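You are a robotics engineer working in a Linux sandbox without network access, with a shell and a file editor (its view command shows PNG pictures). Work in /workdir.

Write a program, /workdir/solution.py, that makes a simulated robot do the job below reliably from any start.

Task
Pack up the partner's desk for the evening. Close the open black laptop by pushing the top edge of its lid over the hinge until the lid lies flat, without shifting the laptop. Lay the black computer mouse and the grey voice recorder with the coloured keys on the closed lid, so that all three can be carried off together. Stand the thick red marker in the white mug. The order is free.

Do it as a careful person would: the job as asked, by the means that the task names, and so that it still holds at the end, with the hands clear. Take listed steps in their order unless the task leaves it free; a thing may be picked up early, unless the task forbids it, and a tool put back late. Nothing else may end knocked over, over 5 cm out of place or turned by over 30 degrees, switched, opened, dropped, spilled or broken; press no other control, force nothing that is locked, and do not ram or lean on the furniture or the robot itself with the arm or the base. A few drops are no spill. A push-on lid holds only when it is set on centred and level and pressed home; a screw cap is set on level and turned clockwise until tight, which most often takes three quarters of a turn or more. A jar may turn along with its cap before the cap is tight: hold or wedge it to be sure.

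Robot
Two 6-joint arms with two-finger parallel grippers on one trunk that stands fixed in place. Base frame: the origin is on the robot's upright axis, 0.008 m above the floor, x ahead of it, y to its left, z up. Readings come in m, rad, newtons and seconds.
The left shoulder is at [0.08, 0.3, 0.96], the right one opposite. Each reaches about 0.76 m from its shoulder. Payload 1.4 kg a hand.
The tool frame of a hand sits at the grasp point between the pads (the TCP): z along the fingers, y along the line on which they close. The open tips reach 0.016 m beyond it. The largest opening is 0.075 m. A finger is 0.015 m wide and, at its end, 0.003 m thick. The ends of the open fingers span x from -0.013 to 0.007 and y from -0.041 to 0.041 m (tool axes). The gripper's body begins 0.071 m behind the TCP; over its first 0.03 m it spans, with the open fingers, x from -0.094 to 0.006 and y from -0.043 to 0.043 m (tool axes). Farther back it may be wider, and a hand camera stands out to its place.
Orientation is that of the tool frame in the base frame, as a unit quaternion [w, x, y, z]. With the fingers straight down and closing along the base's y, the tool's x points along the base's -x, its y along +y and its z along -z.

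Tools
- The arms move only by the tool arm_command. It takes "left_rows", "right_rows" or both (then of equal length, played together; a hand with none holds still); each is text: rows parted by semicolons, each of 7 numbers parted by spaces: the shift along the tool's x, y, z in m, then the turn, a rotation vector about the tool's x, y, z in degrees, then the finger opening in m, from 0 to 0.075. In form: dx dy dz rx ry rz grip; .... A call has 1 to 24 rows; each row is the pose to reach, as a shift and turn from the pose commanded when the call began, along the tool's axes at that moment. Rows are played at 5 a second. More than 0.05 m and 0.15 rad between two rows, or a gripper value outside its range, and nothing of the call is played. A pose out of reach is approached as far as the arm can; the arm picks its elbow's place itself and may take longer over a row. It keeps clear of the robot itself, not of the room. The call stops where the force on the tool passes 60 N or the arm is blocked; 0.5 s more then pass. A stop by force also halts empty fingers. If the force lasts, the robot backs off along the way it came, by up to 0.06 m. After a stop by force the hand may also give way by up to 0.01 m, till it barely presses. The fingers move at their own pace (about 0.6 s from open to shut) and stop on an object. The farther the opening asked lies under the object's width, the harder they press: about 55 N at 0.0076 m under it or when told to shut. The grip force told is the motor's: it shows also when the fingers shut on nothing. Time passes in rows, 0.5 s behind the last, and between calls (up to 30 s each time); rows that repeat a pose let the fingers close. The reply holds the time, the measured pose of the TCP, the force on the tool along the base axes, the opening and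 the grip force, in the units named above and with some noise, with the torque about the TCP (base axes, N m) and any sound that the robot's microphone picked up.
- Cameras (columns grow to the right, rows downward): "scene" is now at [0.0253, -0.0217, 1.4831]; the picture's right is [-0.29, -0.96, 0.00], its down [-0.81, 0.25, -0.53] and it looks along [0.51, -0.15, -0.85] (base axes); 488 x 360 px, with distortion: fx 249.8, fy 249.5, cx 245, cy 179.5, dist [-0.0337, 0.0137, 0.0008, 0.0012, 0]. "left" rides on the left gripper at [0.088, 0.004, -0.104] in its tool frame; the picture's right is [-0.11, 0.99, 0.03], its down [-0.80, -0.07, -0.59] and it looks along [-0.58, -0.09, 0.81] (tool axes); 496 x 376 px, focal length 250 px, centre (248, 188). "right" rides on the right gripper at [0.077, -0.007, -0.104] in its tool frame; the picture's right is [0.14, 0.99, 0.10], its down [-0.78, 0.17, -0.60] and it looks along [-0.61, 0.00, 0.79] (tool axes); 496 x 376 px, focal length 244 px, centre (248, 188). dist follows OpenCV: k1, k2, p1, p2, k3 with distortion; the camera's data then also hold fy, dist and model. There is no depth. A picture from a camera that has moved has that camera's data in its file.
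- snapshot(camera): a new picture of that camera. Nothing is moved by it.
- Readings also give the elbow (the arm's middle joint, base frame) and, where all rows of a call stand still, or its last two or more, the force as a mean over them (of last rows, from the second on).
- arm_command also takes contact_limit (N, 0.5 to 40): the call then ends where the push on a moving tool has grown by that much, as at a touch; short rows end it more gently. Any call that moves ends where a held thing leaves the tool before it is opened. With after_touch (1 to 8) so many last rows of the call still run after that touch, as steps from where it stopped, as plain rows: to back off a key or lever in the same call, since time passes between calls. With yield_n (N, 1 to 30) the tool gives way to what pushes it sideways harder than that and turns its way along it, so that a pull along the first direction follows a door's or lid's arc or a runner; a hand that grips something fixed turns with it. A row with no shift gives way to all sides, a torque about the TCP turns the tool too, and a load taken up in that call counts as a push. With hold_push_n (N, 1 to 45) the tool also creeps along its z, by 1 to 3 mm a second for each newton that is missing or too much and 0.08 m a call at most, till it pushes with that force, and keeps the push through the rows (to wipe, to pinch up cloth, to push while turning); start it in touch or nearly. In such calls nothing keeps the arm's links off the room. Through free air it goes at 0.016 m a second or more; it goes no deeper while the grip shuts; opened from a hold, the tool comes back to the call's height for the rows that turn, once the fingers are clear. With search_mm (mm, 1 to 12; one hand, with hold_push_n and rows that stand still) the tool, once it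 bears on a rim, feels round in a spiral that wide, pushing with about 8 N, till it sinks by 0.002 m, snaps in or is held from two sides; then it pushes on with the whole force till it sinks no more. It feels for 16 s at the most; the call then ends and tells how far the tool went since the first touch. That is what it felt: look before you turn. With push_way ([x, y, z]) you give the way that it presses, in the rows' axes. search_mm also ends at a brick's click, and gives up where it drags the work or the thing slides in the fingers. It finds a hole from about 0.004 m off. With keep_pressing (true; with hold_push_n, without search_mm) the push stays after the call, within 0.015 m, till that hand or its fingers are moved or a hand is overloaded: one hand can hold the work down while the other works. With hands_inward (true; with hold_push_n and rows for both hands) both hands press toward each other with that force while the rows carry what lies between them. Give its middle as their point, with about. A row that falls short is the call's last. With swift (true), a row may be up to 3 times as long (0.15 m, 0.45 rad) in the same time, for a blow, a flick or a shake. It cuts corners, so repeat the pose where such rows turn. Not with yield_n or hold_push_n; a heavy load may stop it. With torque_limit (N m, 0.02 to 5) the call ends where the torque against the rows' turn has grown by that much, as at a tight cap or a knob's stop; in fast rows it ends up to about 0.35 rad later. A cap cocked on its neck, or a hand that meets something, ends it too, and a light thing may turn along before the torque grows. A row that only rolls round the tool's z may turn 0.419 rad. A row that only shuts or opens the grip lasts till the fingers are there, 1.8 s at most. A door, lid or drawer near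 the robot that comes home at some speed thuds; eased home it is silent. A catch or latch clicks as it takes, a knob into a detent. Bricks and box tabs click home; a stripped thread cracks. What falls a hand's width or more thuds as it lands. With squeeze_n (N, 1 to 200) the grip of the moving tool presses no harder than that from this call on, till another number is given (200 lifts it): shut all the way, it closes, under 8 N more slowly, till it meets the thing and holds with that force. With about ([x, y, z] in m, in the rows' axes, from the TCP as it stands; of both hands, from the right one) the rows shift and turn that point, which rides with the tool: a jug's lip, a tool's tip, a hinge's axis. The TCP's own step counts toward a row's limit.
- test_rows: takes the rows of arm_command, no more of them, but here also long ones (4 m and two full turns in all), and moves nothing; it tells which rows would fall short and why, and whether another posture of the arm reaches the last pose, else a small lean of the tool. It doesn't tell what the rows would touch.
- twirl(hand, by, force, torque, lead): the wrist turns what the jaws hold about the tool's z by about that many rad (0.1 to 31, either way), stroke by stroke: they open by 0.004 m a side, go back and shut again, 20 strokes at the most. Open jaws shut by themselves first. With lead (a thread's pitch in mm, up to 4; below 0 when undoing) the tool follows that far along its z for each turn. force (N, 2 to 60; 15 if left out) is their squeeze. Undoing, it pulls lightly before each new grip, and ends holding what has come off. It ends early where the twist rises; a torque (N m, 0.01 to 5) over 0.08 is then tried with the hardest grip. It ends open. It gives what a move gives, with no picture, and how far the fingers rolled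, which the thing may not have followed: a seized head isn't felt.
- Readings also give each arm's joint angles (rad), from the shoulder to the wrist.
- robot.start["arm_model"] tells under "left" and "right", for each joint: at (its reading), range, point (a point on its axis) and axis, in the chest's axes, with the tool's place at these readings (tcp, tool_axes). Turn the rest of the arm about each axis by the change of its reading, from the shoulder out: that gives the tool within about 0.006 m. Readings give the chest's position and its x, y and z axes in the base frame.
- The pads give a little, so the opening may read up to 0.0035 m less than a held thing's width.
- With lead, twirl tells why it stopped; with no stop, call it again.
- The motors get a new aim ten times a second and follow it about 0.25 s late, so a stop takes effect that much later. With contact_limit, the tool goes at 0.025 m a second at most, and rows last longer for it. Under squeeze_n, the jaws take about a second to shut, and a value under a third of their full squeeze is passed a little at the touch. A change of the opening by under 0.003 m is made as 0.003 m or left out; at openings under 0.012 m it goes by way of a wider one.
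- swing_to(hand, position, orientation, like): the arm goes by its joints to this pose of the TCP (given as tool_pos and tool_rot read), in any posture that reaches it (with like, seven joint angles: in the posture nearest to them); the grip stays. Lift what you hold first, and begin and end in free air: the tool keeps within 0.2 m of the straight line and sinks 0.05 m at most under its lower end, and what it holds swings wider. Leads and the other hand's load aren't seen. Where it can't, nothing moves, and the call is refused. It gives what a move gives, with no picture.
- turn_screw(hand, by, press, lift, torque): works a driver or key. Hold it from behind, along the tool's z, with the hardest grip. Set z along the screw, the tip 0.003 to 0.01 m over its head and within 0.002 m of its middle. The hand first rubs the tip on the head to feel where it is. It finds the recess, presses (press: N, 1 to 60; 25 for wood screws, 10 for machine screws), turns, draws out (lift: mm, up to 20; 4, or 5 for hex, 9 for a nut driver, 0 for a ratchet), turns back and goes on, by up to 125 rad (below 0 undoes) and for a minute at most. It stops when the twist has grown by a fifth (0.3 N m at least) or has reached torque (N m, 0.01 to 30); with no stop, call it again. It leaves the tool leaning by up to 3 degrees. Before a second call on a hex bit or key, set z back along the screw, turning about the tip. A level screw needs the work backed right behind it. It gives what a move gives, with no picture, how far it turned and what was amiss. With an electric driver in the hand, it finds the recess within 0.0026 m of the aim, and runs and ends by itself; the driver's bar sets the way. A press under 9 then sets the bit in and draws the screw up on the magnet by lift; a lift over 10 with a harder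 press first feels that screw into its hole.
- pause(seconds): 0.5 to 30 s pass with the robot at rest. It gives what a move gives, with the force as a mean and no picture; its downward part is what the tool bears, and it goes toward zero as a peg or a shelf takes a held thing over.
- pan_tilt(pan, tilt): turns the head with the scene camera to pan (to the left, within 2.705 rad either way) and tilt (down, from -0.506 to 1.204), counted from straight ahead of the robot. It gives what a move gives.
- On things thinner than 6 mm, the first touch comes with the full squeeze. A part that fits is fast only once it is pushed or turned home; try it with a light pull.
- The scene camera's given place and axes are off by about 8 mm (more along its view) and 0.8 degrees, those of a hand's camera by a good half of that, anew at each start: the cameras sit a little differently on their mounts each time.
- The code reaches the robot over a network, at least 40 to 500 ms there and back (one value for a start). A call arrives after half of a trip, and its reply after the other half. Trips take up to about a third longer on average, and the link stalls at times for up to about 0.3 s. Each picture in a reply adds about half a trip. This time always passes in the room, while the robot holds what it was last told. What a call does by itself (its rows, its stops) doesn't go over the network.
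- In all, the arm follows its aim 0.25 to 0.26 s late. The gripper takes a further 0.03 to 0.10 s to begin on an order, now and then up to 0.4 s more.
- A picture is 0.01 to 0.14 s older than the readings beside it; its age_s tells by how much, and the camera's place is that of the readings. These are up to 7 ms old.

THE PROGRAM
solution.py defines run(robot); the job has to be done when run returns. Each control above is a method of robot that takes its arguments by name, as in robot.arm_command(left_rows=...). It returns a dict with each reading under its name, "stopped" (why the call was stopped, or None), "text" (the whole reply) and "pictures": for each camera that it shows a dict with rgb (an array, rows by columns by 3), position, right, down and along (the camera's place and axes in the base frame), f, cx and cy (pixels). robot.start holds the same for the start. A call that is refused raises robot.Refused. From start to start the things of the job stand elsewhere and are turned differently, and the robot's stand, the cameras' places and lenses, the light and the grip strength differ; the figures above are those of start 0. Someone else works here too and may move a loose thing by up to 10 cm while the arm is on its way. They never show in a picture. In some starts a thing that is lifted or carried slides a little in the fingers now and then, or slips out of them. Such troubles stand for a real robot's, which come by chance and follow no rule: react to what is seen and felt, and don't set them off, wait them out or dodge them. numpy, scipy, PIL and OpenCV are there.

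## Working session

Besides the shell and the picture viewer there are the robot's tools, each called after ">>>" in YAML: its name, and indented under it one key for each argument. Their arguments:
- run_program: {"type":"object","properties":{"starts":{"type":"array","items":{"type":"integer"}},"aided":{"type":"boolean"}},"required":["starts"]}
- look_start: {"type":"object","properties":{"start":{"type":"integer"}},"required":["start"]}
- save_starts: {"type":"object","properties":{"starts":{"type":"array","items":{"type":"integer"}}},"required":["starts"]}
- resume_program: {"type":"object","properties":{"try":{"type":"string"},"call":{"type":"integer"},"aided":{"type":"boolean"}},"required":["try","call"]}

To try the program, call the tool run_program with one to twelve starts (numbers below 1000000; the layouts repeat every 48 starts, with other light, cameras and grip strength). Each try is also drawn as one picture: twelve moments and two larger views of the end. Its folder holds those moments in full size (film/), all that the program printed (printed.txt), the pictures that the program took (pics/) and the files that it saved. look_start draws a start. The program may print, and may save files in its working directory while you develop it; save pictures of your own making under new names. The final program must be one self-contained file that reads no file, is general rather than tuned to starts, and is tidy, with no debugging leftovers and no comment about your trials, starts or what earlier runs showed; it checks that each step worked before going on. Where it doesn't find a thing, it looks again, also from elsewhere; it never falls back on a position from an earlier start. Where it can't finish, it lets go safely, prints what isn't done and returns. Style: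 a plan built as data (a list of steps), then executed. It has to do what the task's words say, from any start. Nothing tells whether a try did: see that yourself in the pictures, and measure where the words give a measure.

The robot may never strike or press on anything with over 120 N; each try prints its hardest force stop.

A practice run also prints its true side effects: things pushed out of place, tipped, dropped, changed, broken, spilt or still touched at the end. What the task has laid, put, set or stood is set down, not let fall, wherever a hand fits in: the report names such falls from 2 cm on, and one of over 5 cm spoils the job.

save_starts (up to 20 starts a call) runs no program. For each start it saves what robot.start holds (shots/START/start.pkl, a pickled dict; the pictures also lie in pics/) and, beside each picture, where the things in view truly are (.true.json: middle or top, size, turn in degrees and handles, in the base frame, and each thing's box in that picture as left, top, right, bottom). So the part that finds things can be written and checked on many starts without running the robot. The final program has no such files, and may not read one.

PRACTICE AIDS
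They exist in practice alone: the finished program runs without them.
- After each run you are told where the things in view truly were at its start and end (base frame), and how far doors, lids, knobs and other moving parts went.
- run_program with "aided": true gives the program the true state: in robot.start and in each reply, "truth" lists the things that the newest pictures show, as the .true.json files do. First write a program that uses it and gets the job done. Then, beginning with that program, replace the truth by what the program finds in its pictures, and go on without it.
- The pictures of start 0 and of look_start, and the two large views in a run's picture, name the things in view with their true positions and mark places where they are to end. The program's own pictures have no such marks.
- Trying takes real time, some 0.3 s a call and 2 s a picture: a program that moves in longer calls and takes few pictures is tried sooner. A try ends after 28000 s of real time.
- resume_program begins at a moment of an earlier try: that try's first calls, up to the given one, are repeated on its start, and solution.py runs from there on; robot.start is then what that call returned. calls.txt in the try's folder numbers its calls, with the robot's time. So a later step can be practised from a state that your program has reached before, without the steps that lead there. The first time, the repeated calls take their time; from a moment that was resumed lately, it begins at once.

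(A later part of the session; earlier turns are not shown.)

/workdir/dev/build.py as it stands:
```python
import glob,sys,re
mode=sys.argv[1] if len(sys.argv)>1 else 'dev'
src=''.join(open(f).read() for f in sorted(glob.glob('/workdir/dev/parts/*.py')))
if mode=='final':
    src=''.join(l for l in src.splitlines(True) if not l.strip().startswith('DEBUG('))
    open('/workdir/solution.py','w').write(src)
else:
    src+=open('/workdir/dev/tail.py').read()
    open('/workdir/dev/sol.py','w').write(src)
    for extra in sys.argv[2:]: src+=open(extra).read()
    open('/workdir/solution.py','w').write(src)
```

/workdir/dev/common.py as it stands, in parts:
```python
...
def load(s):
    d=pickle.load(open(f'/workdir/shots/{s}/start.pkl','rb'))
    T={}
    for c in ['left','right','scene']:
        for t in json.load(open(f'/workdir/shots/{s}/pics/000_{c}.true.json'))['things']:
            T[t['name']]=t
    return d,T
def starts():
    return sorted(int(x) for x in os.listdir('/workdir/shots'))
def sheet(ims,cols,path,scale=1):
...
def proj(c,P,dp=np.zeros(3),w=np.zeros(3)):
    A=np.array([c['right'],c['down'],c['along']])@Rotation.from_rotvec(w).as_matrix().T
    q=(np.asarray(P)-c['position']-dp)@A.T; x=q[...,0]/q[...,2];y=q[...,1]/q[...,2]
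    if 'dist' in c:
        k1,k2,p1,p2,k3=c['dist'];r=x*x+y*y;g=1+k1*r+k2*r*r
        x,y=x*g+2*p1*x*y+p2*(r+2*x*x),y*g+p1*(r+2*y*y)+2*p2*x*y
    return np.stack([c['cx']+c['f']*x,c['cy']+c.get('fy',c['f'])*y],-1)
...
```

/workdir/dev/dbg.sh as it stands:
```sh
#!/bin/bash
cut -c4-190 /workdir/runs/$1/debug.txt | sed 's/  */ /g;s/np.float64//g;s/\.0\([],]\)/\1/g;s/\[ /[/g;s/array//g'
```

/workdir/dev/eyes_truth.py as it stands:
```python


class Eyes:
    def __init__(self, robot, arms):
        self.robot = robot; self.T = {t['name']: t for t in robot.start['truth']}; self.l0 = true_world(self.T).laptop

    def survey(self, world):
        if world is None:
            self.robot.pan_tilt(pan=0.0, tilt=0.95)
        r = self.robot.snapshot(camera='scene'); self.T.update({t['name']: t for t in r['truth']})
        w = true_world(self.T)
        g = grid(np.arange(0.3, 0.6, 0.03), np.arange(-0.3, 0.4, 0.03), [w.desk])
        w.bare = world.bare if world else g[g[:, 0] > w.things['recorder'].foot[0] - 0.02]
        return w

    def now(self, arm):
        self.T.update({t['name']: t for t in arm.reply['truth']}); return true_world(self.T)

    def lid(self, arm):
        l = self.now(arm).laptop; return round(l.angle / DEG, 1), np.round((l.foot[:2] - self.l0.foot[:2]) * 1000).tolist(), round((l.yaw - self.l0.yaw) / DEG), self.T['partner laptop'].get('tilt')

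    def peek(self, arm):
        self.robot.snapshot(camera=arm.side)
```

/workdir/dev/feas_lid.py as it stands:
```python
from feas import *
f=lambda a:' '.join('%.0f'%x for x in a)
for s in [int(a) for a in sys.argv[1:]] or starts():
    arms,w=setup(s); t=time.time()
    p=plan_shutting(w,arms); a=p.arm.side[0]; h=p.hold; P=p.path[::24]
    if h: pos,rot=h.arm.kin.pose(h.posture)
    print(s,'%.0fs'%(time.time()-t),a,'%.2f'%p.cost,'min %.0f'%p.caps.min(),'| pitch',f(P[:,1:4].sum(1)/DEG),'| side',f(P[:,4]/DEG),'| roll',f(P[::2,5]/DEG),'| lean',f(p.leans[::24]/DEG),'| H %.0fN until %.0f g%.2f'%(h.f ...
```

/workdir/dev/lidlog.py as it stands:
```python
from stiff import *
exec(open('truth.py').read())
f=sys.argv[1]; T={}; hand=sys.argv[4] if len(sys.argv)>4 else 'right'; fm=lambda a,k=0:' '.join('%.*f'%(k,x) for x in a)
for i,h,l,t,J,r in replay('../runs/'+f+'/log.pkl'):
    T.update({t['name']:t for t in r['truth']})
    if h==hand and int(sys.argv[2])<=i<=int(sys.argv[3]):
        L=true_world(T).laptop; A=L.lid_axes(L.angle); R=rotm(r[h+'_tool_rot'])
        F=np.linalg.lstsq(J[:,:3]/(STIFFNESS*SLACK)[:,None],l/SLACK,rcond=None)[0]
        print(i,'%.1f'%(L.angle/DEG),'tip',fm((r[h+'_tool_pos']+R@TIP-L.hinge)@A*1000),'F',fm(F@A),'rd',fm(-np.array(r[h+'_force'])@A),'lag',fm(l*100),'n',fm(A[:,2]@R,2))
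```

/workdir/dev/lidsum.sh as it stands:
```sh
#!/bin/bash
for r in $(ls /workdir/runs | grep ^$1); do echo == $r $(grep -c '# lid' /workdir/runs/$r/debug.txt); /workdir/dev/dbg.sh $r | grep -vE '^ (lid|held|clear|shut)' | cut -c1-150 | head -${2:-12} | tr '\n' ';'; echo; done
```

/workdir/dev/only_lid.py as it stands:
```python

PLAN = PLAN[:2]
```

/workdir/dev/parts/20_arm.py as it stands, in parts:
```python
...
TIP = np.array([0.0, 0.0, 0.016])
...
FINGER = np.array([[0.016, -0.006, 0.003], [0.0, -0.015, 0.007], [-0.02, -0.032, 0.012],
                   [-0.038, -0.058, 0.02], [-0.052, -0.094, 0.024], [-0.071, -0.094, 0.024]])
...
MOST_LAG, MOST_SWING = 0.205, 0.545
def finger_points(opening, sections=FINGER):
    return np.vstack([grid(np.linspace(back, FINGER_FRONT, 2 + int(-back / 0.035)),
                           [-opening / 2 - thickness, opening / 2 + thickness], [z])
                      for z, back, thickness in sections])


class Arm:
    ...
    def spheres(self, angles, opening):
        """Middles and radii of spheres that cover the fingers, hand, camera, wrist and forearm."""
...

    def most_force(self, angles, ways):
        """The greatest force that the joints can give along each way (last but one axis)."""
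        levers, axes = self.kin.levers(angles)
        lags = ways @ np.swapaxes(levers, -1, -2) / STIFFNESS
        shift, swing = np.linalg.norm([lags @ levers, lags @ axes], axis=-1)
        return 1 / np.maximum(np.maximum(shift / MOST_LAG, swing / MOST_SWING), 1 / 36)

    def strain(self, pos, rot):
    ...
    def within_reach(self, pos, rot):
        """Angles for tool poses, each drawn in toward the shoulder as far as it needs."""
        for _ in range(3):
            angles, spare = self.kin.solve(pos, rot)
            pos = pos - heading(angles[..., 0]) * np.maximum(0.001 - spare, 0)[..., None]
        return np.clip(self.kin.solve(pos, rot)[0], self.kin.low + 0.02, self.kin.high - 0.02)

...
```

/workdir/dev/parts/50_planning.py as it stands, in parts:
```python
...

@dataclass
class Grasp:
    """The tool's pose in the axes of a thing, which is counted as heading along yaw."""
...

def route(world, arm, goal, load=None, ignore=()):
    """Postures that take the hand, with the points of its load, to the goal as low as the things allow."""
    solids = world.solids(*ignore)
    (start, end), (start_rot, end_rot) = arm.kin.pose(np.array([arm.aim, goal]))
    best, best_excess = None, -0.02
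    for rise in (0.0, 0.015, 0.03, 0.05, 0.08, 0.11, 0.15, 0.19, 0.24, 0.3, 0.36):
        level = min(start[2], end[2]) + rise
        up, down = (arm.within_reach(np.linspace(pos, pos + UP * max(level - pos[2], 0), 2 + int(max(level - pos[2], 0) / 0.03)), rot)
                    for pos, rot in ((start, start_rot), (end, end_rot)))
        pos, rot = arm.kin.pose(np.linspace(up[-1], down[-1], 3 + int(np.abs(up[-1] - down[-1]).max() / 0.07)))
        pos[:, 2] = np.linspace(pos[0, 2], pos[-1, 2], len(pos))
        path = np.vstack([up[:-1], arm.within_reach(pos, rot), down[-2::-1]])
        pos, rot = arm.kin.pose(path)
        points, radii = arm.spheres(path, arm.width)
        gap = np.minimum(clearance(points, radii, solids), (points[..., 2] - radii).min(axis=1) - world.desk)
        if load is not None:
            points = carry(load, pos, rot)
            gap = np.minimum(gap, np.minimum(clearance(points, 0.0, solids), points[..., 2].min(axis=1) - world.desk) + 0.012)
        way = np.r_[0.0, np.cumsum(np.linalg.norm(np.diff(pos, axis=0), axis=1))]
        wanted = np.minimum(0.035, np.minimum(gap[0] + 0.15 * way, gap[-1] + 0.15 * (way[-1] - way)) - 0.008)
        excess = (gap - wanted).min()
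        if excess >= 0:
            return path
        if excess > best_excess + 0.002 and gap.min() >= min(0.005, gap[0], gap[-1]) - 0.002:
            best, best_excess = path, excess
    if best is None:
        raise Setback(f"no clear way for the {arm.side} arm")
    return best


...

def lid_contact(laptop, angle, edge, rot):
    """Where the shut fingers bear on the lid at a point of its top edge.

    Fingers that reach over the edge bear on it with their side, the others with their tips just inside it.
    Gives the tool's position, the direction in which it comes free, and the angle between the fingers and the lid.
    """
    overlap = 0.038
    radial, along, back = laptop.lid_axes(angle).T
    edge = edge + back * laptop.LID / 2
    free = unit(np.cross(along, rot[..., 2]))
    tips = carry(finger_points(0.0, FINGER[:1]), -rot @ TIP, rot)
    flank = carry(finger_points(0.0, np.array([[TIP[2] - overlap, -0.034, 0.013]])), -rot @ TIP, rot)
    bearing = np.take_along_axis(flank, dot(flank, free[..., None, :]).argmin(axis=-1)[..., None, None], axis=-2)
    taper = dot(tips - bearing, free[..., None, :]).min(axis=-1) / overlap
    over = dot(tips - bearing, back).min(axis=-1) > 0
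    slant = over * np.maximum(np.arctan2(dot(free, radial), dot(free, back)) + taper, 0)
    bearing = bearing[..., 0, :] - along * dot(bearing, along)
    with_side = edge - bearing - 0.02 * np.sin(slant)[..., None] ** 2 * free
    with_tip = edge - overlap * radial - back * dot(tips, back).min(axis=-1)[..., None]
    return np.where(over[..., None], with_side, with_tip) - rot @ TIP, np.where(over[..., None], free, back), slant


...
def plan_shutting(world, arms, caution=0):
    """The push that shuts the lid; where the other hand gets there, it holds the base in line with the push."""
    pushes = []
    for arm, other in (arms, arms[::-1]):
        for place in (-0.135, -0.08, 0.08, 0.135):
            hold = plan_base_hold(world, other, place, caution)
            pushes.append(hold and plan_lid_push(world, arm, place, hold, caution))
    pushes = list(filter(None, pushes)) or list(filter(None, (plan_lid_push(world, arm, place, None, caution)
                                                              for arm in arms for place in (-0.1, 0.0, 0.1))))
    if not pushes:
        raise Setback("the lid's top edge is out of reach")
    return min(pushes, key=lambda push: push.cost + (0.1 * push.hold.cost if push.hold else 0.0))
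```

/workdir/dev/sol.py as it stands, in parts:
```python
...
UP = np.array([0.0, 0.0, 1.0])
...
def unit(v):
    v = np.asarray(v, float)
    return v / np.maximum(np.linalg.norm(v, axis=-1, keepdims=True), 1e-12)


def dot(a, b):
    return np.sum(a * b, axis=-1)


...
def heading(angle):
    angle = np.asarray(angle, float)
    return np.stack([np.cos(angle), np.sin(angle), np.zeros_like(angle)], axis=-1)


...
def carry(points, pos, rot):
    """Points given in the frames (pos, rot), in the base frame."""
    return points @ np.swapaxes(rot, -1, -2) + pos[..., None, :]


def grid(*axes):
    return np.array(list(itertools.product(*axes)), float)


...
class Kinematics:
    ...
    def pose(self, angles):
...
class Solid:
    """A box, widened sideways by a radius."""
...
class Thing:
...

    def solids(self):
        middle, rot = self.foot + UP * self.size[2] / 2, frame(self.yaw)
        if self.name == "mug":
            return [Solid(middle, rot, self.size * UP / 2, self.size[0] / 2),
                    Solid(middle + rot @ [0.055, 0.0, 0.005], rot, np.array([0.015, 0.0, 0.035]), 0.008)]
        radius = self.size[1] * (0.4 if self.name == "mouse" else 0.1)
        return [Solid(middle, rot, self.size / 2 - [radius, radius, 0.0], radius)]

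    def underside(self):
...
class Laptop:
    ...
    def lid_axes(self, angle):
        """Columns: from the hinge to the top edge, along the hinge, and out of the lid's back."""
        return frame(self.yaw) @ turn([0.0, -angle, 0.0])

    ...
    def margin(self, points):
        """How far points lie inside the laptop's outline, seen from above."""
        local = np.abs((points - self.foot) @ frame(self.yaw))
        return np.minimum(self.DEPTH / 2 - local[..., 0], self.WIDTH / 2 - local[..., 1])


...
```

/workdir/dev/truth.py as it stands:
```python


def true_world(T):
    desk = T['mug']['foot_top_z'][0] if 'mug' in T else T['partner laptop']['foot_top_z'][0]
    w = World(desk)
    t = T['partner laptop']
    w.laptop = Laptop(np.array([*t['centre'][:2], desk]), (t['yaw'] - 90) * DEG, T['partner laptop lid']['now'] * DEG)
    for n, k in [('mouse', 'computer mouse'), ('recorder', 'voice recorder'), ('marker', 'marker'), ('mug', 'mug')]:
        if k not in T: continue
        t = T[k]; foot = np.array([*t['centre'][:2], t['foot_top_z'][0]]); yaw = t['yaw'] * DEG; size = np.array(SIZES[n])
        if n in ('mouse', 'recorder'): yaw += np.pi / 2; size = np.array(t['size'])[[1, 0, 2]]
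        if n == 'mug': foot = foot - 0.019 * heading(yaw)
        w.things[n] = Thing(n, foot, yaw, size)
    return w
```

View /workdir/runs/022_start4/film.png

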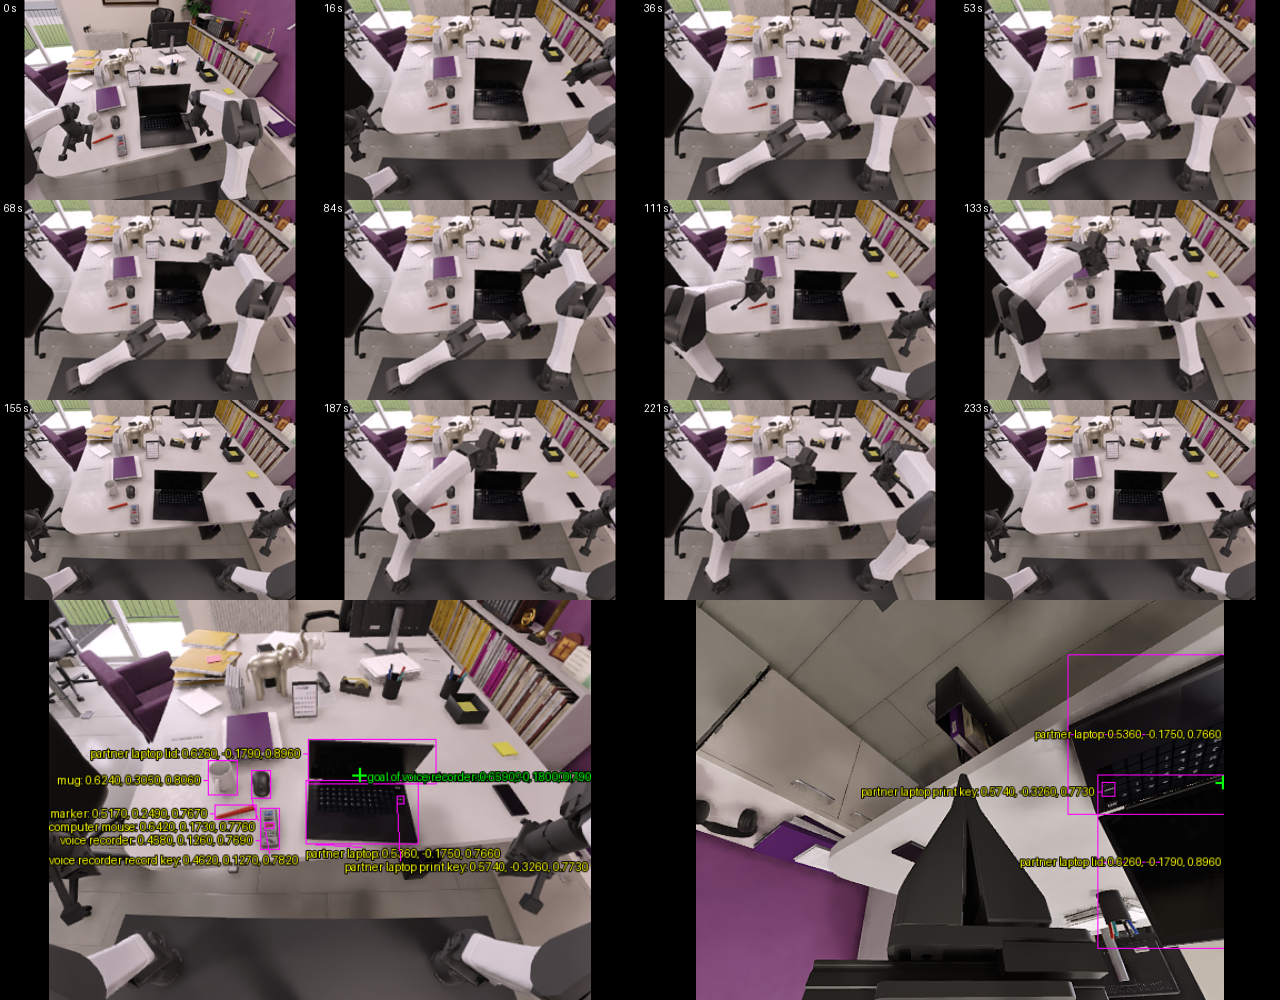

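```bash
cd /workdir/dev && python3 - <<'EOF'
p='parts/20_arm.py'; s=open(p).read()
s=s.replace('''        return 1 / np.maximum(np.maximum(shift / MOST_LAG, swing / MOST_SWING), 1 / 36)
''','''        room = np.where(lags > 0, (self.kin.high - angles)[..., None, :], (angles - self.kin.low)[..., None, :])
        to_stop = (np.abs(lags) / np.maximum(room - 0.02, 0.001)).max(axis=-1)
        return np.minimum(1 / np.max([shift / MOST_LAG, swing / MOST_SWING, to_stop], axis=0), 36.0)
''')
s=s.replace('''    def most_force(self''','''    def solids(self):
        """The hand and forearm as they stand, with a margin."""
        points, radii = self.spheres(self.angles, self.width)
        stout = radii > 0.01
        return [Solid(point, np.eye(3), radius * UP, radius)
                for point, radius in zip([self.pos, *points[stout]], np.r_[0.02, radii[stout]] + 0.02)]

    def most_force(self''')
open(p,'w').write(s)
p='parts/50_planning.py'; s=open(p).read()
a=s.index("def route("); b=s.index("        pos, rot = arm.kin.pose(np.linspace(up[-1], down[-1]")
s=s[:a]+'''def route(world, arm, goal, load=None, ignore=()):
    """Postures that take the hand and the points of its load to the goal, rising or drawing in as little as may be."""
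    solids = world.solids(*ignore) + arm.other.solids()
    postures = np.array([arm.aim, goal])
    ends, rots = arm.kin.pose(postures)
    reaches = np.linalg.norm((ends - arm.kin.base)[:, :2], axis=1)
    best, best_excess = None, -0.02
    for rise, tuck in sorted(grid([0.0, 0.015, 0.03, 0.05, 0.08, 0.11, 0.15, 0.19, 0.24, 0.3, 0.36], [0.0, 0.1, 0.2]), key=sum):
        detours = (np.outer(np.maximum(ends[:, 2].min() + rise - ends[:, 2], 0), UP)
                   - np.maximum(reaches - max(reaches.max() - tuck, 0.3), 0)[:, None] * heading(postures[:, 0]))
        up, down = (arm.within_reach(np.linspace(pos, pos + detour, 2 + int(np.linalg.norm(detour) / 0.03)), rot)
                    for pos, rot, detour in zip(ends, rots, detours))
'''+s[b:]
a=s.index("def lid_contact("); b=s.index("@dataclass\nclass BaseHold")
s=s[:a]+'''def lid_contact(laptop, angle, edge, rot, caution):
    """Where the shut fingers bear on the lid at a point of its top edge.

    Fingers that reach over the edge bear on it with their side, the others with their tips just inside it.
    Gives the tool's position, the direction in which it comes free, and the angle between the fingers and the lid.
    """
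    radial, along, back = laptop.lid_axes(angle).T
    edge = edge + back * laptop.LID / 2
    free = unit(np.cross(along, rot[..., 2]))
    onward = np.cross(free, along)
    slant = np.arctan2(dot(free, radial), dot(free, back))
    overlap = np.interp(slant, [0.0, 0.6], [0.034 - 0.007 * caution, 0.038 + 0.006 * caution])[:, None]
    sections = interp1d(FINGER[:, 0], FINGER, axis=0)(np.linspace(FINGER[0, 0], FINGER[3, 0], 10))
    points = carry(finger_points(0.0, sections), -rot @ TIP, rot)
    depths = np.where(dot(points, onward[:, None]) > -overlap, dot(points, free[:, None]), 1.0)
    bearing = depths.min(axis=1)[:, None] * free - overlap * onward
    lowest_tip = dot(points[:, :4], back).min(axis=1)
    over = lowest_tip > dot(bearing, back)
    slant = over * np.maximum(slant + (depths[:, :4].min(axis=1) - depths.min(axis=1)) / overlap[:, 0], 0)
    with_side = edge - bearing - 0.012 * np.sin(slant)[:, None] ** 2 * free
    with_tip = edge - overlap * radial - lowest_tip[:, None] * back
    return np.where(over[:, None], with_side, with_tip) - rot @ TIP, np.where(over[:, None], free, back), slant


'''+s[b:]
s=s.replace("lid_contact(laptop, angle, edge, rot)\n","lid_contact(laptop, angle, edge, rot, caution)\n")
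s=s.replace("for place in (-0.1, 0.0, 0.1)","for place in (-0.13, 0.0, 0.13)")
open(p,'w').write(s)
EOF
python3 build.py dev truth.py eyes_truth.py only_lid.py; python3 feas_lid.py 4 16 15 7 8 9 2 33 19 3 5 21 26 32
```

```text
4 5s r 1.15 min 11 | pitch 27 47 69 86 | side 11 33 22 23 | roll -46 -47 | lean 47 29 24 24 | H 20N until 37 g0.55 [0.075 0.08 ] 38
16 4s r 1.14 min 11 | pitch 30 50 75 89 | side 22 34 23 23 | roll -46 -47 | lean 50 29 31 24 | H 20N until 37 g0.55 [0.075 0.08 ] 38
15 1s r 1.01 min 11 | pitch 51 57 51 | side -23 -23 -23 | roll -0 -0 | lean 65 52 24 | H 18N until 49 g0.00 [0.055 0.135] 38
7 5s r 0.36 min 23 | pitch 72 78 79 76 | side -12 -12 -12 -24 | roll 21 20 | lean 42 24 24 16 | H 33N until 41 g0.55 [0.055 0.08 ] 57
8 3s r 2.96 min 4 | pitch 6 36 54 77 | side -12 11 22 23 | roll -92 -93 | lean 58 32 16 26 | H 19N until 37 g0.55 [0.075 0.08 ] 35
9 4s r 0.36 min 22 | pitch 78 75 72 64 | side -0 -0 -1 -13 | roll 21 21 | lean 39 30 24 16 | H 33N until 41 g0.55 [0.055 0.135] 57
2 1s r 1.04 min 13 | pitch 54 60 | side -23 -23 | roll 0 | lean 51 50 | H 11N until 73 g0.55 [0.055 0.135] 30
33 1s r 0.95 min 13 | pitch 63 63 57 | side 35 35 35 | roll 1 1 | lean 52 49 24 | H 11N until 65 g0.55 [0.075 0.135] 33
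19 3s r 1.46 min 5 | pitch 66 69 72 60 54 57 | side 23 23 34 11 -0 -0 | roll -46 -46 -46 | lean 81 63 43 24 0 0 NOHOLD None None
3 3s r 0.93 min 15 | pitch 42 53 70 84 | side 22 33 33 -0 | roll -70 -73 | lean 43 31 13 24 | H 33N until 41 g0.55 [ 0.055 -0.135] 57
5 4s r 0.85 min 15 | pitch 38 54 76 86 | side 32 44 34 11 | roll -48 -50 | lean 45 25 23 10 | H 33N until 38 g0.55 [ 0.075 -0.08 ] 57
21 3s r 0.72 min 17 | pitch 46 62 73 80 | side 44 44 45 11 | roll -49 -53 | lean 50 29 15 10 | H 33N until 37 g0.55 [0.075 0.135] 57
26 5s r 0.91 min 14 | pitch 35 59 77 94 | side 33 33 34 35 | roll -24 -25 | lean 42 24 28 24 | H 22N until 39 g0.55 [0.055 0.08 ] 38
32 4s r 0.83 min 15 | pitch 41 58 82 98 | side 33 45 34 23 | roll -47 -49 | lean 42 20 24 16 | H 33N until 44 g0.55 [ 0.055 -0.135] 57
```

>>> run_program:
  starts: [4,16,15,19]
  aided: true

```text
start 4: the program ran to its end; ended at 346 s after 391 calls; force stops 0; side effects: none; picture: runs/023_start4/film.png
truly, at the start (base frame, m): partner laptop lid middle [0.682, -0.181, 0.898], turned to 101.5 degrees (shut 0.0, open 105.0); computer mouse middle [0.642, 0.173, 0.776], turned 101.0 degrees; partner laptop middle [0.536, -0.175, 0.766], turned -92.0 degrees; voice recorder middle [0.458, 0.126, 0.769], turned 97.0 degrees; marker middle [0.517, 0.249, 0.767], turned -71.0 degrees; mug middle [0.624, 0.305, 0.806], turned 178.0 degrees; partner laptop print key middle [0.574, -0.326, 0.772], slid to -0.0 (shut 0.0, open 0.002); voice recorder record key middle [0.462, 0.127, 0.782], slid to -0.0 (shut 0.0, open 0.002); voice recorder stop key middle [0.483, 0.13, 0.782], slid to -0.0 (shut 0.0, open 0.002); voice recorder play key middle [0.505, 0.132, 0.782], slid to -0.0 (shut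 0.0, open 0.002); partner laptop power key middle [0.628, -0.328, 0.772], slid to -0.0 (shut 0.0, open 0.002)
truly, at the end (base frame, m): partner laptop lid middle [0.568, -0.177, 0.862], turned to 42.5 degrees (shut 0.0, open 105.0); computer mouse middle [0.642, 0.173, 0.776], turned 101.0 degrees; partner laptop middle [0.536, -0.176, 0.766], turned -92.0 degrees; voice recorder middle [0.458, 0.126, 0.769], turned 97.0 degrees; marker middle [0.517, 0.249, 0.767], turned -71.0 degrees; mug middle [0.624, 0.305, 0.806], turned 178.0 degrees; partner laptop print key middle [0.574, -0.326, 0.773], slid to -0.0 (shut 0.0, open 0.002); voice recorder record key middle [0.462, 0.127, 0.782], slid to -0.0 (shut 0.0, open 0.002)
truly, parts that move: partner laptop lid turns from 0 (shut) to 105 (open) degrees: 101.5 at the start, 42.5 to 101.5 on the way, 42.5 at the end; partner laptop print key slides from 0 (shut) to 2 (open) mm: -0 at the start, -0 to -0 on the way, -0 at the end; voice recorder record key slides from 0 (shut) to 2 (open) mm: -0 at the start, -0 to -0 on the way, -0 at the end; voice recorder stop key slides from 0 (shut) to 2 (open) mm: -0 at the start, -0 to -0 on the way, -0 at the end; voice recorder play key slides from 0 (shut) to 2 (open) mm: -0 at the start, -0 to -0 on the way, -0 at the end; partner laptop power key slides from 0 (shut) to 2 (open) mm: -0 at the start, -0 to -0 on the way, -0 at the end

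start 16: the program ran to its end; ended at 317 s after 307 calls; force stops 0; side effects: none; picture: runs/023_start16/film.png
truly, at the start (base frame, m): partner laptop lid middle [0.669, -0.204, 0.881], turned to 105.0 degrees (shut 0.0, open 105.0); computer mouse middle [0.607, 0.12, 0.762], turned 174.0 degrees; partner laptop middle [0.517, -0.194, 0.751], turned -94.0 degrees; voice recorder middle [0.425, 0.215, 0.755], turned -172.0 degrees; marker middle [0.396, 0.359, 0.753], turned -28.0 degrees; mug middle [0.546, 0.306, 0.791], turned 110.0 degrees; voice recorder play key middle [0.418, 0.262, 0.767], slid to -0.0 (shut 0.0, open 0.002); voice recorder stop key middle [0.421, 0.24, 0.767], slid to -0.0 (shut 0.0, open 0.002); voice recorder record key middle [0.424, 0.219, 0.767], slid to -0.0 (shut 0.0, open 0.002); partner laptop print key middle [0.55, -0.346, 0.758], slid to -0.0 (shut 0.0, open 0.002); partner laptop power key middle [0.603, -0.35, 0.758], slid to -0.0 (shut 0.0, open 0.002); court diary middle [0.825, 0.208, 0.784], turned -72.0 degrees; summons sheet middle [0.761, 0.52, 0.744], its own corners [[0.599, 0.602, 0.744], [0.63, 0.394, 0.744], [0.924, 0.439, 0.744], [0.892, 0.646, 0.744]], 100% lying open
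truly, at the end (base frame, m): partner laptop lid middle [0.663, -0.204, 0.883], turned to 102.1 degrees (shut 0.0, open 105.0); computer mouse middle [0.621, 0.17, 0.762], turned 173.0 degrees; partner laptop middle [0.517, -0.194, 0.751], turned -94.0 degrees; voice recorder middle [0.425, 0.215, 0.755], turned -172.0 degrees; marker middle [0.396, 0.359, 0.753], turned -28.0 degrees; mug middle [0.546, 0.306, 0.791], turned 110.0 degrees; voice recorder play key middle [0.418, 0.262, 0.767], slid to -0.0 (shut 0.0, open 0.002); voice recorder stop key middle [0.421, 0.24, 0.767], slid to -0.0 (shut 0.0, open 0.002); voice recorder record key middle [0.424, 0.219, 0.767], slid to -0.0 (shut 0.0, open 0.002); partner laptop print key middle [0.55, -0.346, 0.758], slid to -0.0 (shut 0.0, open 0.002)
truly, parts that move: partner laptop lid turns from 0 (shut) to 105 (open) degrees: 105 at the start, 102.1 to 105 on the way, 102.1 at the end; voice recorder play key slides from 0 (shut) to 2 (open) mm: -0 at the start, -0 to -0 on the way, -0 at the end; voice recorder stop key slides from 0 (shut) to 2 (open) mm: -0 at the start, -0 to -0 on the way, -0 at the end; voice recorder record key slides from 0 (shut) to 2 (open) mm: -0 at the start, -0 to -0 on the way, -0 at the end; partner laptop print key slides from 0 (shut) to 2 (open) mm: -0 at the start, -0 to -0 on the way, -0 at the end; partner laptop power key slides from 0 (shut) to 2 (open) mm: -0 at the start, -0 to -0 on the way, -0 at the end

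start 15: the program ran to its end; ended at 167 s after 175 calls; force stops 0; side effects: none; picture: runs/023_start15/film.png
truly, at the start (base frame, m): partner laptop lid middle [0.519, -0.221, 0.892], turned to 101.0 degrees (shut 0.0, open 105.0); computer mouse middle [0.679, 0.148, 0.771], turned -156.0 degrees; partner laptop middle [0.656, -0.173, 0.76], turned 109.0 degrees; voice recorder middle [0.589, 0.135, 0.763], turned -8.0 degrees; marker middle [0.519, 0.171, 0.761], turned -86.0 degrees; mug middle [0.644, 0.323, 0.8], turned 28.0 degrees; partner laptop power key middle [0.515, -0.064, 0.767], slid to -0.0 (shut 0.0, open 0.002); voice recorder play key middle [0.583, 0.087, 0.776], slid to -0.0 (shut 0.0, open 0.002); partner laptop print key middle [0.566, -0.047, 0.767], slid to -0.0 (shut 0.0, open 0.002)
truly, at the end (base frame, m): partner laptop lid middle [0.657, -0.173, 0.776], turned to 0.8 degrees (shut 0.0, open 105.0); computer mouse middle [0.679, 0.148, 0.771], turned -156.0 degrees; partner laptop middle [0.656, -0.173, 0.76], turned 109.0 degrees; voice recorder middle [0.589, 0.135, 0.763], turned -8.0 degrees; marker middle [0.519, 0.171, 0.761], turned -86.0 degrees; mug middle [0.644, 0.323, 0.8], turned 28.0 degrees
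truly, parts that move: partner laptop lid turns from 0 (shut) to 105 (open) degrees: 101 at the start, 0.8 to 101 on the way, 0.8 at the end; partner laptop power key slides from 0 (shut) to 2 (open) mm: -0 at the start, -0 to -0 on the way, -0 at the end; voice recorder play key slides from 0 (shut) to 2 (open) mm: -0 at the start, -0 to -0 on the way, -0 at the end; partner laptop print key slides from 0 (shut) to 2 (open) mm: -0 at the start, -0 to -0 on the way, -0 at the end

start 19: the program ran to its end; ended at 58 s after 75 calls; force stops 0; side effects: none; picture: runs/023_start19/film.png
truly, at the start (base frame, m): partner laptop lid middle [0.498, -0.405, 0.887], turned to 103.9 degrees (shut 0.0, open 105.0); computer mouse middle [0.757, -0.02, 0.768], turned -4.0 degrees; partner laptop middle [0.642, -0.361, 0.756], turned 107.0 degrees; voice recorder middle [0.564, -0.034, 0.759], turned 70.0 degrees; marker middle [0.539, 0.241, 0.757], turned 68.0 degrees; mug middle [0.647, 0.152, 0.796], turned -17.0 degrees; voice recorder record key middle [0.567, -0.035, 0.772], slid to -0.0 (shut 0.0, open 0.002); voice recorder stop key middle [0.588, -0.043, 0.772], slid to -0.0 (shut 0.0, open 0.002); voice recorder play key middle [0.609, -0.05, 0.772], slid to -0.0 (shut 0.0, open 0.002)
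truly, at the end (base frame, m): partner laptop lid middle [0.656, -0.351, 0.77], turned to -0.0 degrees (shut 0.0, open 105.0); computer mouse middle [0.757, -0.02, 0.768], turned -4.0 degrees; partner laptop middle [0.655, -0.352, 0.756], turned 103.0 degrees; voice recorder middle [0.564, -0.034, 0.759], turned 70.0 degrees; marker middle [0.539, 0.241, 0.757], turned 68.0 degrees; mug middle [0.647, 0.152, 0.796], turned -17.0 degrees
truly, parts that move: partner laptop lid turns from 0 (shut) to 105 (open) degrees: 103.9 at the start, -0 to 103.9 on the way, -0 at the end; voice recorder record key slides from 0 (shut) to 2 (open) mm: -0 at the start, -0 to -0 on the way, -0 at the end; voice recorder stop key slides from 0 (shut) to 2 (open) mm: -0 at the start, -0 to -0 on the way, -0 at the end; voice recorder play key slides from 0 (shut) to 2 (open) mm: -0 at the start, -0 to -0 on the way, -0 at the end; partner laptop print key slides from 0 (shut) to 2 (open) mm: -0 at the start, -0 to -0 on the way, -0 at the end
```

```bash
cd /workdir/dev && ./lidsum.sh 023
```

```text
== 023_start15 57
 plan right 1.007 [17.81 49. 0. ]; miss -0.0031; end (44.2, [0, 0], 0, 0); plan right 0.6239 None; miss 0.0049; end (0.8, [0, 0], 0, 0);
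== 023_start16 70
 plan right 1.1435 [20.14 37. 0.55]; miss 0.0021; end (104.4, [0, 0], 0, 0); plan right 1.2812 [18.83 36.4 0.55]; miss 0.0047; end (103.7, [0, 0], 0, 0); plan right 2.3961 [33.12 47.7 0.55]; miss 0.0052; end (102.9, [0, 0], 0, 0); plan right 2.4587 [33.12 42.9 0.55]; miss 0.0047; end (102.1, [0, 0], 0, 0);
== 023_start19 30
 plan right 1.4571 None; miss 0.0003; call 64 ['heard: thud']; end (-0, [13, 9], -4, 0);
== 023_start4 103
 plan right 1.1499 [20.23 37.5 0.55]; miss 0.03; end (100.2, [0, 0], 0, 0); plan right 1.2981 [18.89 36.2 0.55]; miss 0.0292; end (99.2, [0, 0], 0, 0); plan right 2.6929 [33.12 43.2 0.55]; miss 0.0331; end (63.4, [0, -1], 0, 0); plan right 0.7061 [17.09 39.4 0. ]; miss 0.0068; end (42.5, [0, -1], 0, 0);
```

```bash
cd /workdir/dev && python3 lidlog.py 023_start16 14 70 | cut -c1-150 | head -18;  ./dbg.sh 023_start4 | head -30 | cut -c1-100| grep -v held
```

```text
18 105.0 tip 266 80 49 F -0 0 -1 rd -1 -0 -2 lag 0 2 -4 2 1 -1 n -0.27 -0.08 0.96
20 105.0 tip 237 81 45 F -3 -0 -4 rd -8 1 -8 lag 1 2 2 8 1 1 n -0.26 -0.06 0.96
24 105.0 tip 235 82 41 F -4 0 -2 rd -7 -0 -5 lag 0 4 4 9 0 1 n -0.28 -0.09 0.95
26 105.0 tip 235 82 39 F -4 -0 -5 rd -7 -1 -7 lag 1 2 4 13 1 2 n -0.30 -0.08 0.95
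30 105.0 tip 232 84 33 F -8 -0 -7 rd -10 1 -10 lag 1 5 4 21 1 3 n -0.33 -0.09 0.94
32 105.0 tip 231 83 33 F -10 -0 -12 rd -14 0 -13 lag 1 5 7 29 4 4 n -0.33 -0.08 0.94
36 104.9 tip 230 84 30 F -13 -0 -17 rd -11 -2 -9 lag 2 8 7 39 5 5 n -0.35 -0.09 0.93
40 104.8 tip 228 85 31 F -14 -0 -19 rd -15 0 -20 lag 2 7 8 43 5 6 n -0.35 -0.09 0.93
42 104.8 tip 229 85 31 F -14 -0 -17 rd -13 -1 -12 lag 2 7 9 41 5 6 n -0.35 -0.08 0.93
46 104.7 tip 230 84 29 F -13 -0 -17 rd -12 -2 -9 lag 2 7 8 40 5 6 n -0.35 -0.09 0.93
48 104.7 tip 230 85 28 F -12 -0 -18 rd -10 -3 -10 lag 2 7 8 39 6 5 n -0.37 -0.10 0.92
52 104.6 tip 228 85 28 F -13 -0 -19 rd -15 -0 -19 lag 2 7 8 42 6 6 n -0.37 -0.10 0.92
54 104.6 tip 228 85 28 F -13 -0 -18 rd -16 0 -17 lag 2 7 8 41 5 6 n -0.37 -0.10 0.92
58 104.5 tip 230 85 29 F -14 -0 -18 rd -13 -2 -13 lag 2 7 8 42 5 6 n -0.37 -0.09 0.93
60 104.5 tip 230 85 28 F -13 -0 -17 rd -10 -2 -9 lag 2 7 7 40 5 6 n -0.37 -0.09 0.92
64 104.4 tip 230 85 26 F -13 -0 -17 rd -11 -3 -9 lag 2 7 9 40 5 6 n -0.38 -0.10 0.92
65 104.4 tip 236 85 29 F -1 -0 -2 rd -1 0 -1 lag 0 0 -0 3 0 0 n -0.36 -0.08 0.93
66 104.4 tip 258 84 39 F -0 0 2 rd 2 -2 5 lag -0 -0 2 -1 -1 -0 n -0.38 -0.09 0.92
 clear_view []
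 shut_lid []
 plan right 1.1499 [20.23 37.5 0.55]
 miss 0.03
 lid 102 [5. -2.] [-4. 0. -2.] 1 (101.5, [0, 0], 0, 0)
 lid 102 [5. -1.] [-4. 0. -3.] 0 (101.5, [0, 0], 0, 0)
 lid 102 [5. -1.] [-6. 0. -5.] 0 (101.5, [0, 0], 0, 0)
 lid 100 [4. -1.] [-7. 0. -7.] 0 (101.5, [0, 0], 0, 0)
 lid 99 [3. 0.] [-9. 0. -13.] 0 (101.4, [0, 0], 0, 0)
 lid 99 [3. 0.] [-11. -0. -17.] 1 (101.3, [0, 0], 0, 0)
 lid 99 [2. 0.] [-13. -0. -17.] 2 (101.2, [0, 0], 0, 0)
 lid 98 [2. -0.] [-13. -0. -17.] 3 (101.1, [0, 0], 0, 0)
 lid 99 [1. -0.] [-11. -0. -18.] 4 (100.9, [0, 0], 0, 0)
 lid 98 [2. 0.] [-14. -0. -15.] 5 (100.8, [0, 0], 0, 0)
 lid 98 [2. 0.] [-12. -0. -19.] 6 (100.6, [0, 0], 0, 0)
 lid 98 [2. 0.] [-12. -0. -18.] 7 (100.5, [0, 0], 0, 0)
 lid 98 [2. 0.] [-12. -0. -18.] 8 (100.4, [0, 0], 0, 0)
 lid 98 [2. 0.] [-12. -0. -17.] 9 (100.3, [0, 0], 0, 0)
 lid 97 [3. 0.] [-13. -0. -17.] 10 (100.2, [0, 0], 0, 0)
 end (100.2, [0, 0], 0, 0)
```

```bash
cd /workdir/dev && cat common.py feas.py | head -80; du -sh ../runs; cat > collect.py <<'EOF'
# collects scene / hand snapshots with truth from run logs into data/*.pkl
from common import *
import glob,os
os.makedirs('data',exist_ok=True)
for f in sorted(glob.glob('/workdir/runs/*/log.pkl')):
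    run=f.split('/')[-2]
    if os.path.exists('data/'+run+'.done'): continue
    try: log=pickle.load(open(f,'rb'))
    except Exception as e: print(run,e); continue
    if not isinstance(log[0],tuple) or 'truth' not in log[0][2]: continue
    T={}; last=log[0][2]; start={k:v for k,v in last.items() if k not in('truth','text')}
    start['pictures']={k:{a:b for a,b in p.items() if a!='rgb'} for k,p in start['pictures'].items()}
    for i,(n,kw,r) in enumerate(log):
        T.update({t['name']:t for t in r.get('truth',[])})
        if 'left_tool_pos' in r: last=r
        if n=='snapshot':
            c=kw['camera']
            pickle.dump(dict(pic=r['pictures'][c],T=dict(T),start=start,reply={k:v for k,v in last.items() if k not in('pictures','truth','text')},name='%s_%03d'%(run,i)),open('data/%s_%s_%03d.pkl'%(c,run,i),'wb'))
    open('data/'+run+'.done','w')
EOF
python3 collect.py; ls data | grep pkl | sed 's/_[0-9]*_start/ /; s/_[0-9]*.pkl//' | sort | uniq -c | tr '\n' ' '
```

```text
import pickle, json, numpy as np, cv2, os
def load(s):
    d=pickle.load(open(f'/workdir/shots/{s}/start.pkl','rb'))
    T={}
    for c in ['left','right','scene']:
        for t in json.load(open(f'/workdir/shots/{s}/pics/000_{c}.true.json'))['things']:
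            T[t['name']]=t
    return d,T
def starts():
    return sorted(int(x) for x in os.listdir('/workdir/shots'))
def sheet(ims,cols,path,scale=1):
    h=max(i.shape[0] for i in ims); w=max(i.shape[1] for i in ims)
    rows=(len(ims)+cols-1)//cols
    S=np.zeros((rows*h,cols*w,3),np.uint8)
    for k,i in enumerate(ims):
        if i.ndim==2: i=np.dstack([i]*3)
        S[k//cols*h:k//cols*h+i.shape[0],k%cols*w:k%cols*w+i.shape[1]]=i
    if scale!=1: S=cv2.resize(S,None,fx=scale,fy=scale,interpolation=cv2.INTER_CUBIC)
    cv2.imwrite(path,S[:,:,::-1])
from scipy.spatial.transform import Rotation
from scipy.optimize import least_squares
import itertools
np.set_printoptions(precision=4,suppress=True,linewidth=160)
def rotm(q): return Rotation.from_quat(q,scalar_first=True).as_matrix()
def proj(c,P,dp=np.zeros(3),w=np.zeros(3)):
    A=np.array([c['right'],c['down'],c['along']])@Rotation.from_rotvec(w).as_matrix().T
    q=(np.asarray(P)-c['position']-dp)@A.T; x=q[...,0]/q[...,2];y=q[...,1]/q[...,2]
    if 'dist' in c:
        k1,k2,p1,p2,k3=c['dist'];r=x*x+y*y;g=1+k1*r+k2*r*r
        x,y=x*g+2*p1*x*y+p2*(r+2*x*x),y*g+p1*(r+2*y*y)+2*p2*x*y
    return np.stack([c['cx']+c['f']*x,c['cy']+c.get('fy',c['f'])*y],-1)
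def corners(t):
    return np.array(list(itertools.product([-.5,.5],repeat=3)))*t['size']@Rotation.from_euler('z',t['yaw'],degrees=True).as_matrix().T+t['centre']
def truecam(c,things):
    H,W=c['rgb'].shape[:2]
    def res(x):
        out=[]
        for t in things:
            if 'box' not in t: continue
            b=np.array(t['box'],float); ok=(b>[0,0,0,0])&(b<[W-1,H-1,W-1,H-1])
            if t['name'] in('mug','marker','computer mouse','voice recorder','mobile phone'):
                u=proj(c,corners(t),x[:3],x[3:]); out+=list((np.r_[u.min(0),u.max(0)]-b)[ok])
            elif t['name'].endswith('key') and ok.all():
                out+=list(proj(c,t['centre'],x[:3],x[3:])-(b[:2]+b[2:])/2)
        return np.r_[out,x[:3]/0.03]
    r=least_squares(res,np.zeros(6),loss='soft_l1'); return r.x,np.sqrt(np.mean(r.fun**2)),len(r.fun)-3
from common import *
import sol,time,sys
from sol import *
exec(open('truth.py').read())
class Rb: pass
def setup(s):
    d,T=load(s); r=Rb(); r.start=d
    arms=[Arm(r,'left'),Arm(r,'right')]; w=true_world(T)
    g=grid(np.arange(0.3,0.7,0.03),np.arange(-0.3,0.4,0.03),[w.desk])
    w.bare=g[g[:,0]>min(w.things['recorder'].foot[0],w.things['marker'].foot[0])-0.02]
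    return arms,w
def desc(g):
    z=g.rot[:,2]; return '%s tilt %.0f lean %.0f'%(g.arm.side,np.degrees(np.arctan2(z[0],-z[2])),np.degrees(np.arcsin(z[1])))
if __name__=='__main__':
  out=[]
  sol.DEBUG=lambda *a: out.append(' '.join('%.1f'%x for x in a if not isinstance(x,str)))
  for s in [int(a) for a in sys.argv[1:]] or starts():
    arms,w=setup(s); w.laptop.angle=0; t=time.time(); out.clear()
    for n,f in [('recorder','mouse'),('mouse',None)]:
        for i in range(3):
            p=plan_transfer(w,arms,w.things[n],w.things.get(f))
            if p is None: out.append(n+' NONE |'); break
            g,foot,yaw=p; w.things[n]=replace(w.things[n],foot=foot,yaw=yaw)
            out.append(n[:3]+' '+desc(g)+(' |' if foot[2]>w.desk+0.01 else ' RELAY'))
            if foot[2]>w.desk+0.01: break
    g=plan_marker_grasp(w,arms,w.things['marker']); out.append('mar '+(desc(g) if g else 'NONE'))
    print(s,'%.0fs'%(time.time()-t),' '.join(out),flush=True)
689M	../runsTraceback (most recent call last):
  File "/workdir/dev/collect.py", line 10, in <module>
    if not isinstance(log[0],tuple) or 'truth' not in log[0][2]: continue
                                                      ~~~~~~^^^
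IndexError: tuple index out of range
```

```bash
cd /workdir/dev && sed -i "s/if not isinstance(log\[0\],tuple) or/if not isinstance(log[0],tuple) or len(log[0])<3 or/" collect.py && python3 collect.py; ls data | grep pkl | sed 's/_[0-9]*_start/ /; s/_[0-9]*.pkl//' | sort | uniq -c | tr -s ' ' | tr '\n' ';'; df -h /workdir | tail -1
cat > vdata.py <<'EOF'
from common import *
import glob
def parked(first=True):
    seen=set()
    for f in sorted(glob.glob('/workdir/dev/data/scene_*.pkl')):
        s=f.split('_')[2]
        if int(f.split('_')[1])<6 or (first and s in seen): continue
        seen.add(s); yield pickle.load(open(f,'rb'))
def shots(which=None):
    for s in which or starts():
        d,T=load(s); yield dict(pic=d['pictures']['scene'],T=T,start=d,reply=d,name='shot%d'%s)
EOF
python3 - <<'EOF'
from vdata import *
ims=[]
for d in parked():
    c=d['pic']; T=d['T']; P=np.array([T[k]['centre'] for k in ('mug','marker','computer mouse','voice recorder')])
    u=proj(c,P); m=((u.min(0)+u.max(0))/2).astype(int)
    im=c['rgb'][m[1]-52:m[1]+52,max(m[0]-66,0):m[0]+66].copy(); ims.append(im); print(d['name'],round(c['f']),end='; ')
sheet(ims[:16],4,'/tmp/a.png',3)
EOF
```

```text
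 6 left 2; 14 left 4; 8 left 6; 4 right 2; 8 right 6; 2 scene 0; 2 scene 1; 6 scene 10; 25 scene 15; 33 scene 16; 4 scene 19; 14 scene 2; 2 scene 3; 5 scene 33; 38 scene 4; 1 scene 52; 7 scene 6; 27 scene 7; 11 scene 8; 15 scene 9;/dev/vda        252G  2.3G   79G   3% /
006_start2_006 202; 006_start4_006 228; 006_start6_006 272; 007_start10_006 273; 007_start19_006 215; 007_start33_006 252; 007_start3_006 277; 007_start8_006 262; 008_start16_006 258; 008_start52_006 273; 009_start0_006 250; 009_start1_006 261; 009_start7_006 210; 009_start9_006 220; 014_start15_006 215; 
```

View /tmp/a.png

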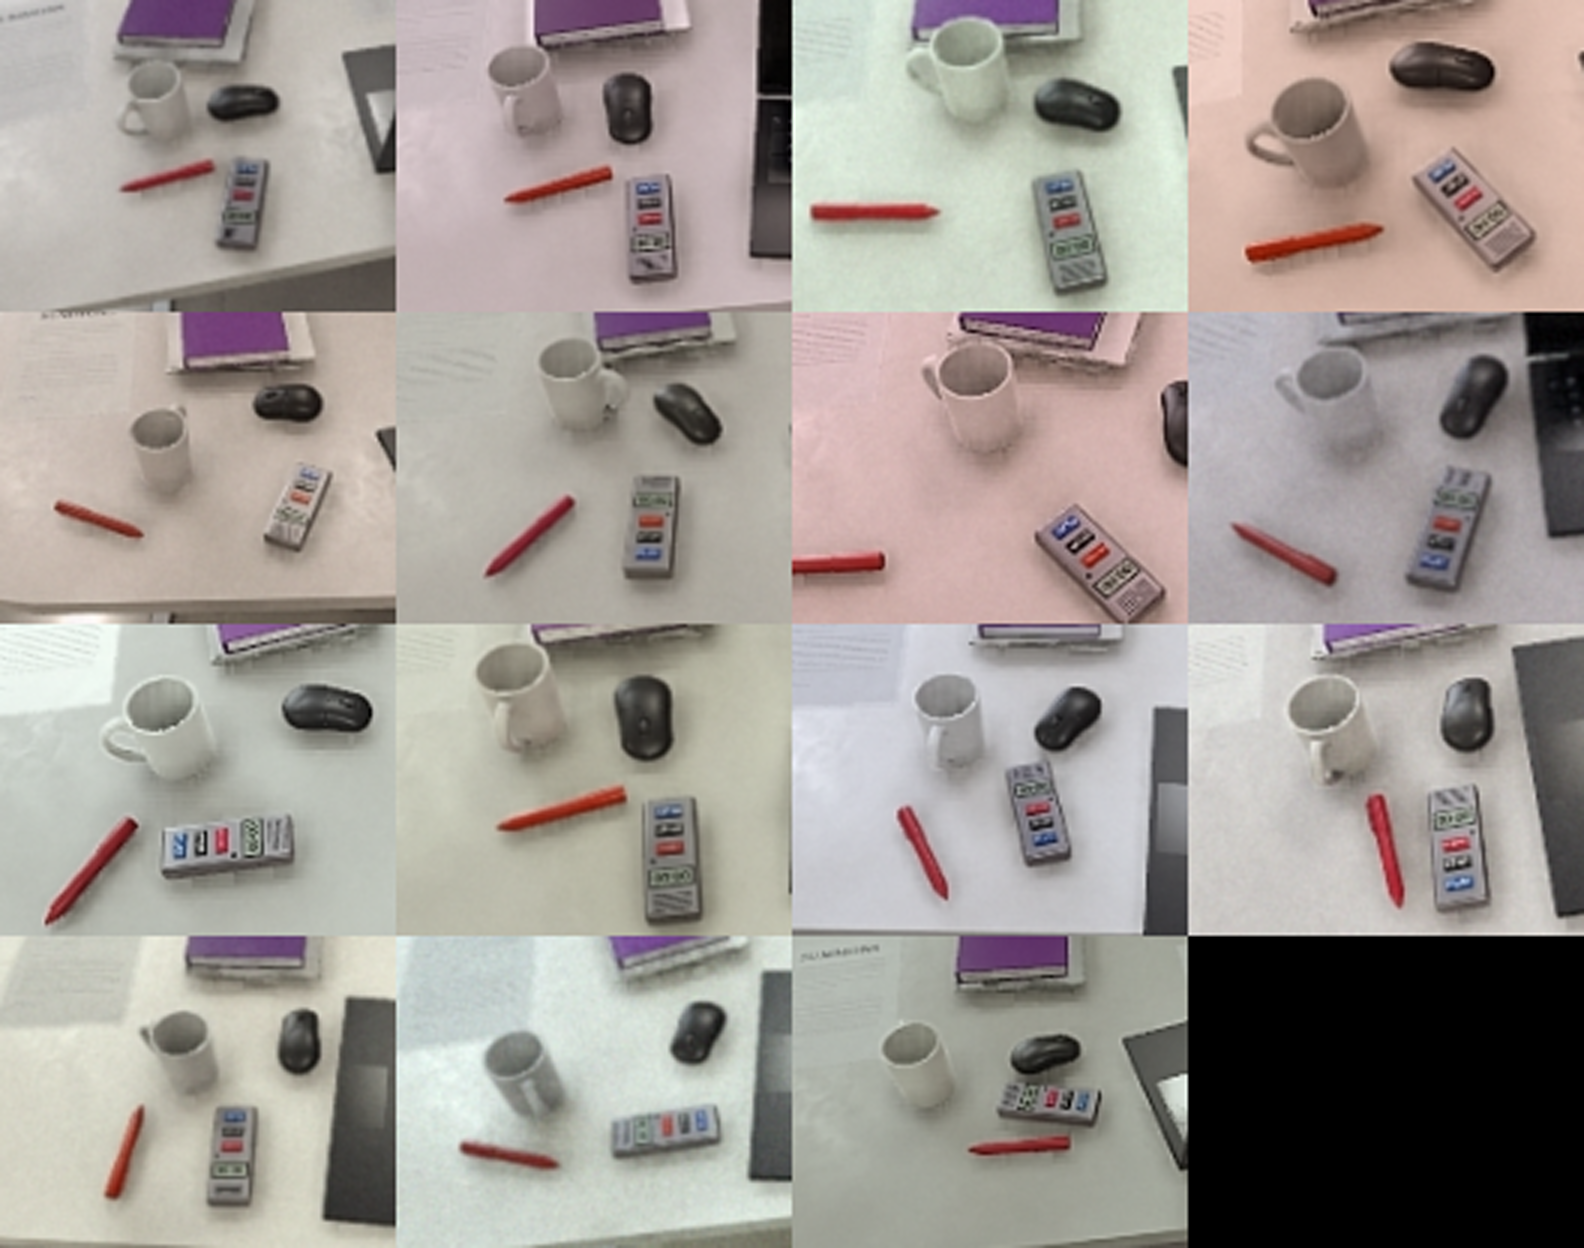

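```bash
cd /workdir/dev && python3 - <<'EOF'
from vdata import *
ims=[]
for f in sorted(glob.glob('data/left_*')+glob.glob('data/right_*'),key=lambda f:f.split('_',1)[1]):
    d=pickle.load(open(f,'rb'))
    if 'start2' in f: continue
    im=d['pic']['rgb'].copy(); cv2.putText(im,f[5]+d['name'][9:],(5,30),0,1,(255,255,0),2); ims.append(im)
print(len(ims))
sheet([cv2.resize(i,(310,235),interpolation=cv2.INTER_AREA) for i in ims[:30]],5,'/tmp/a.png')
EOF
```

```text
30
```

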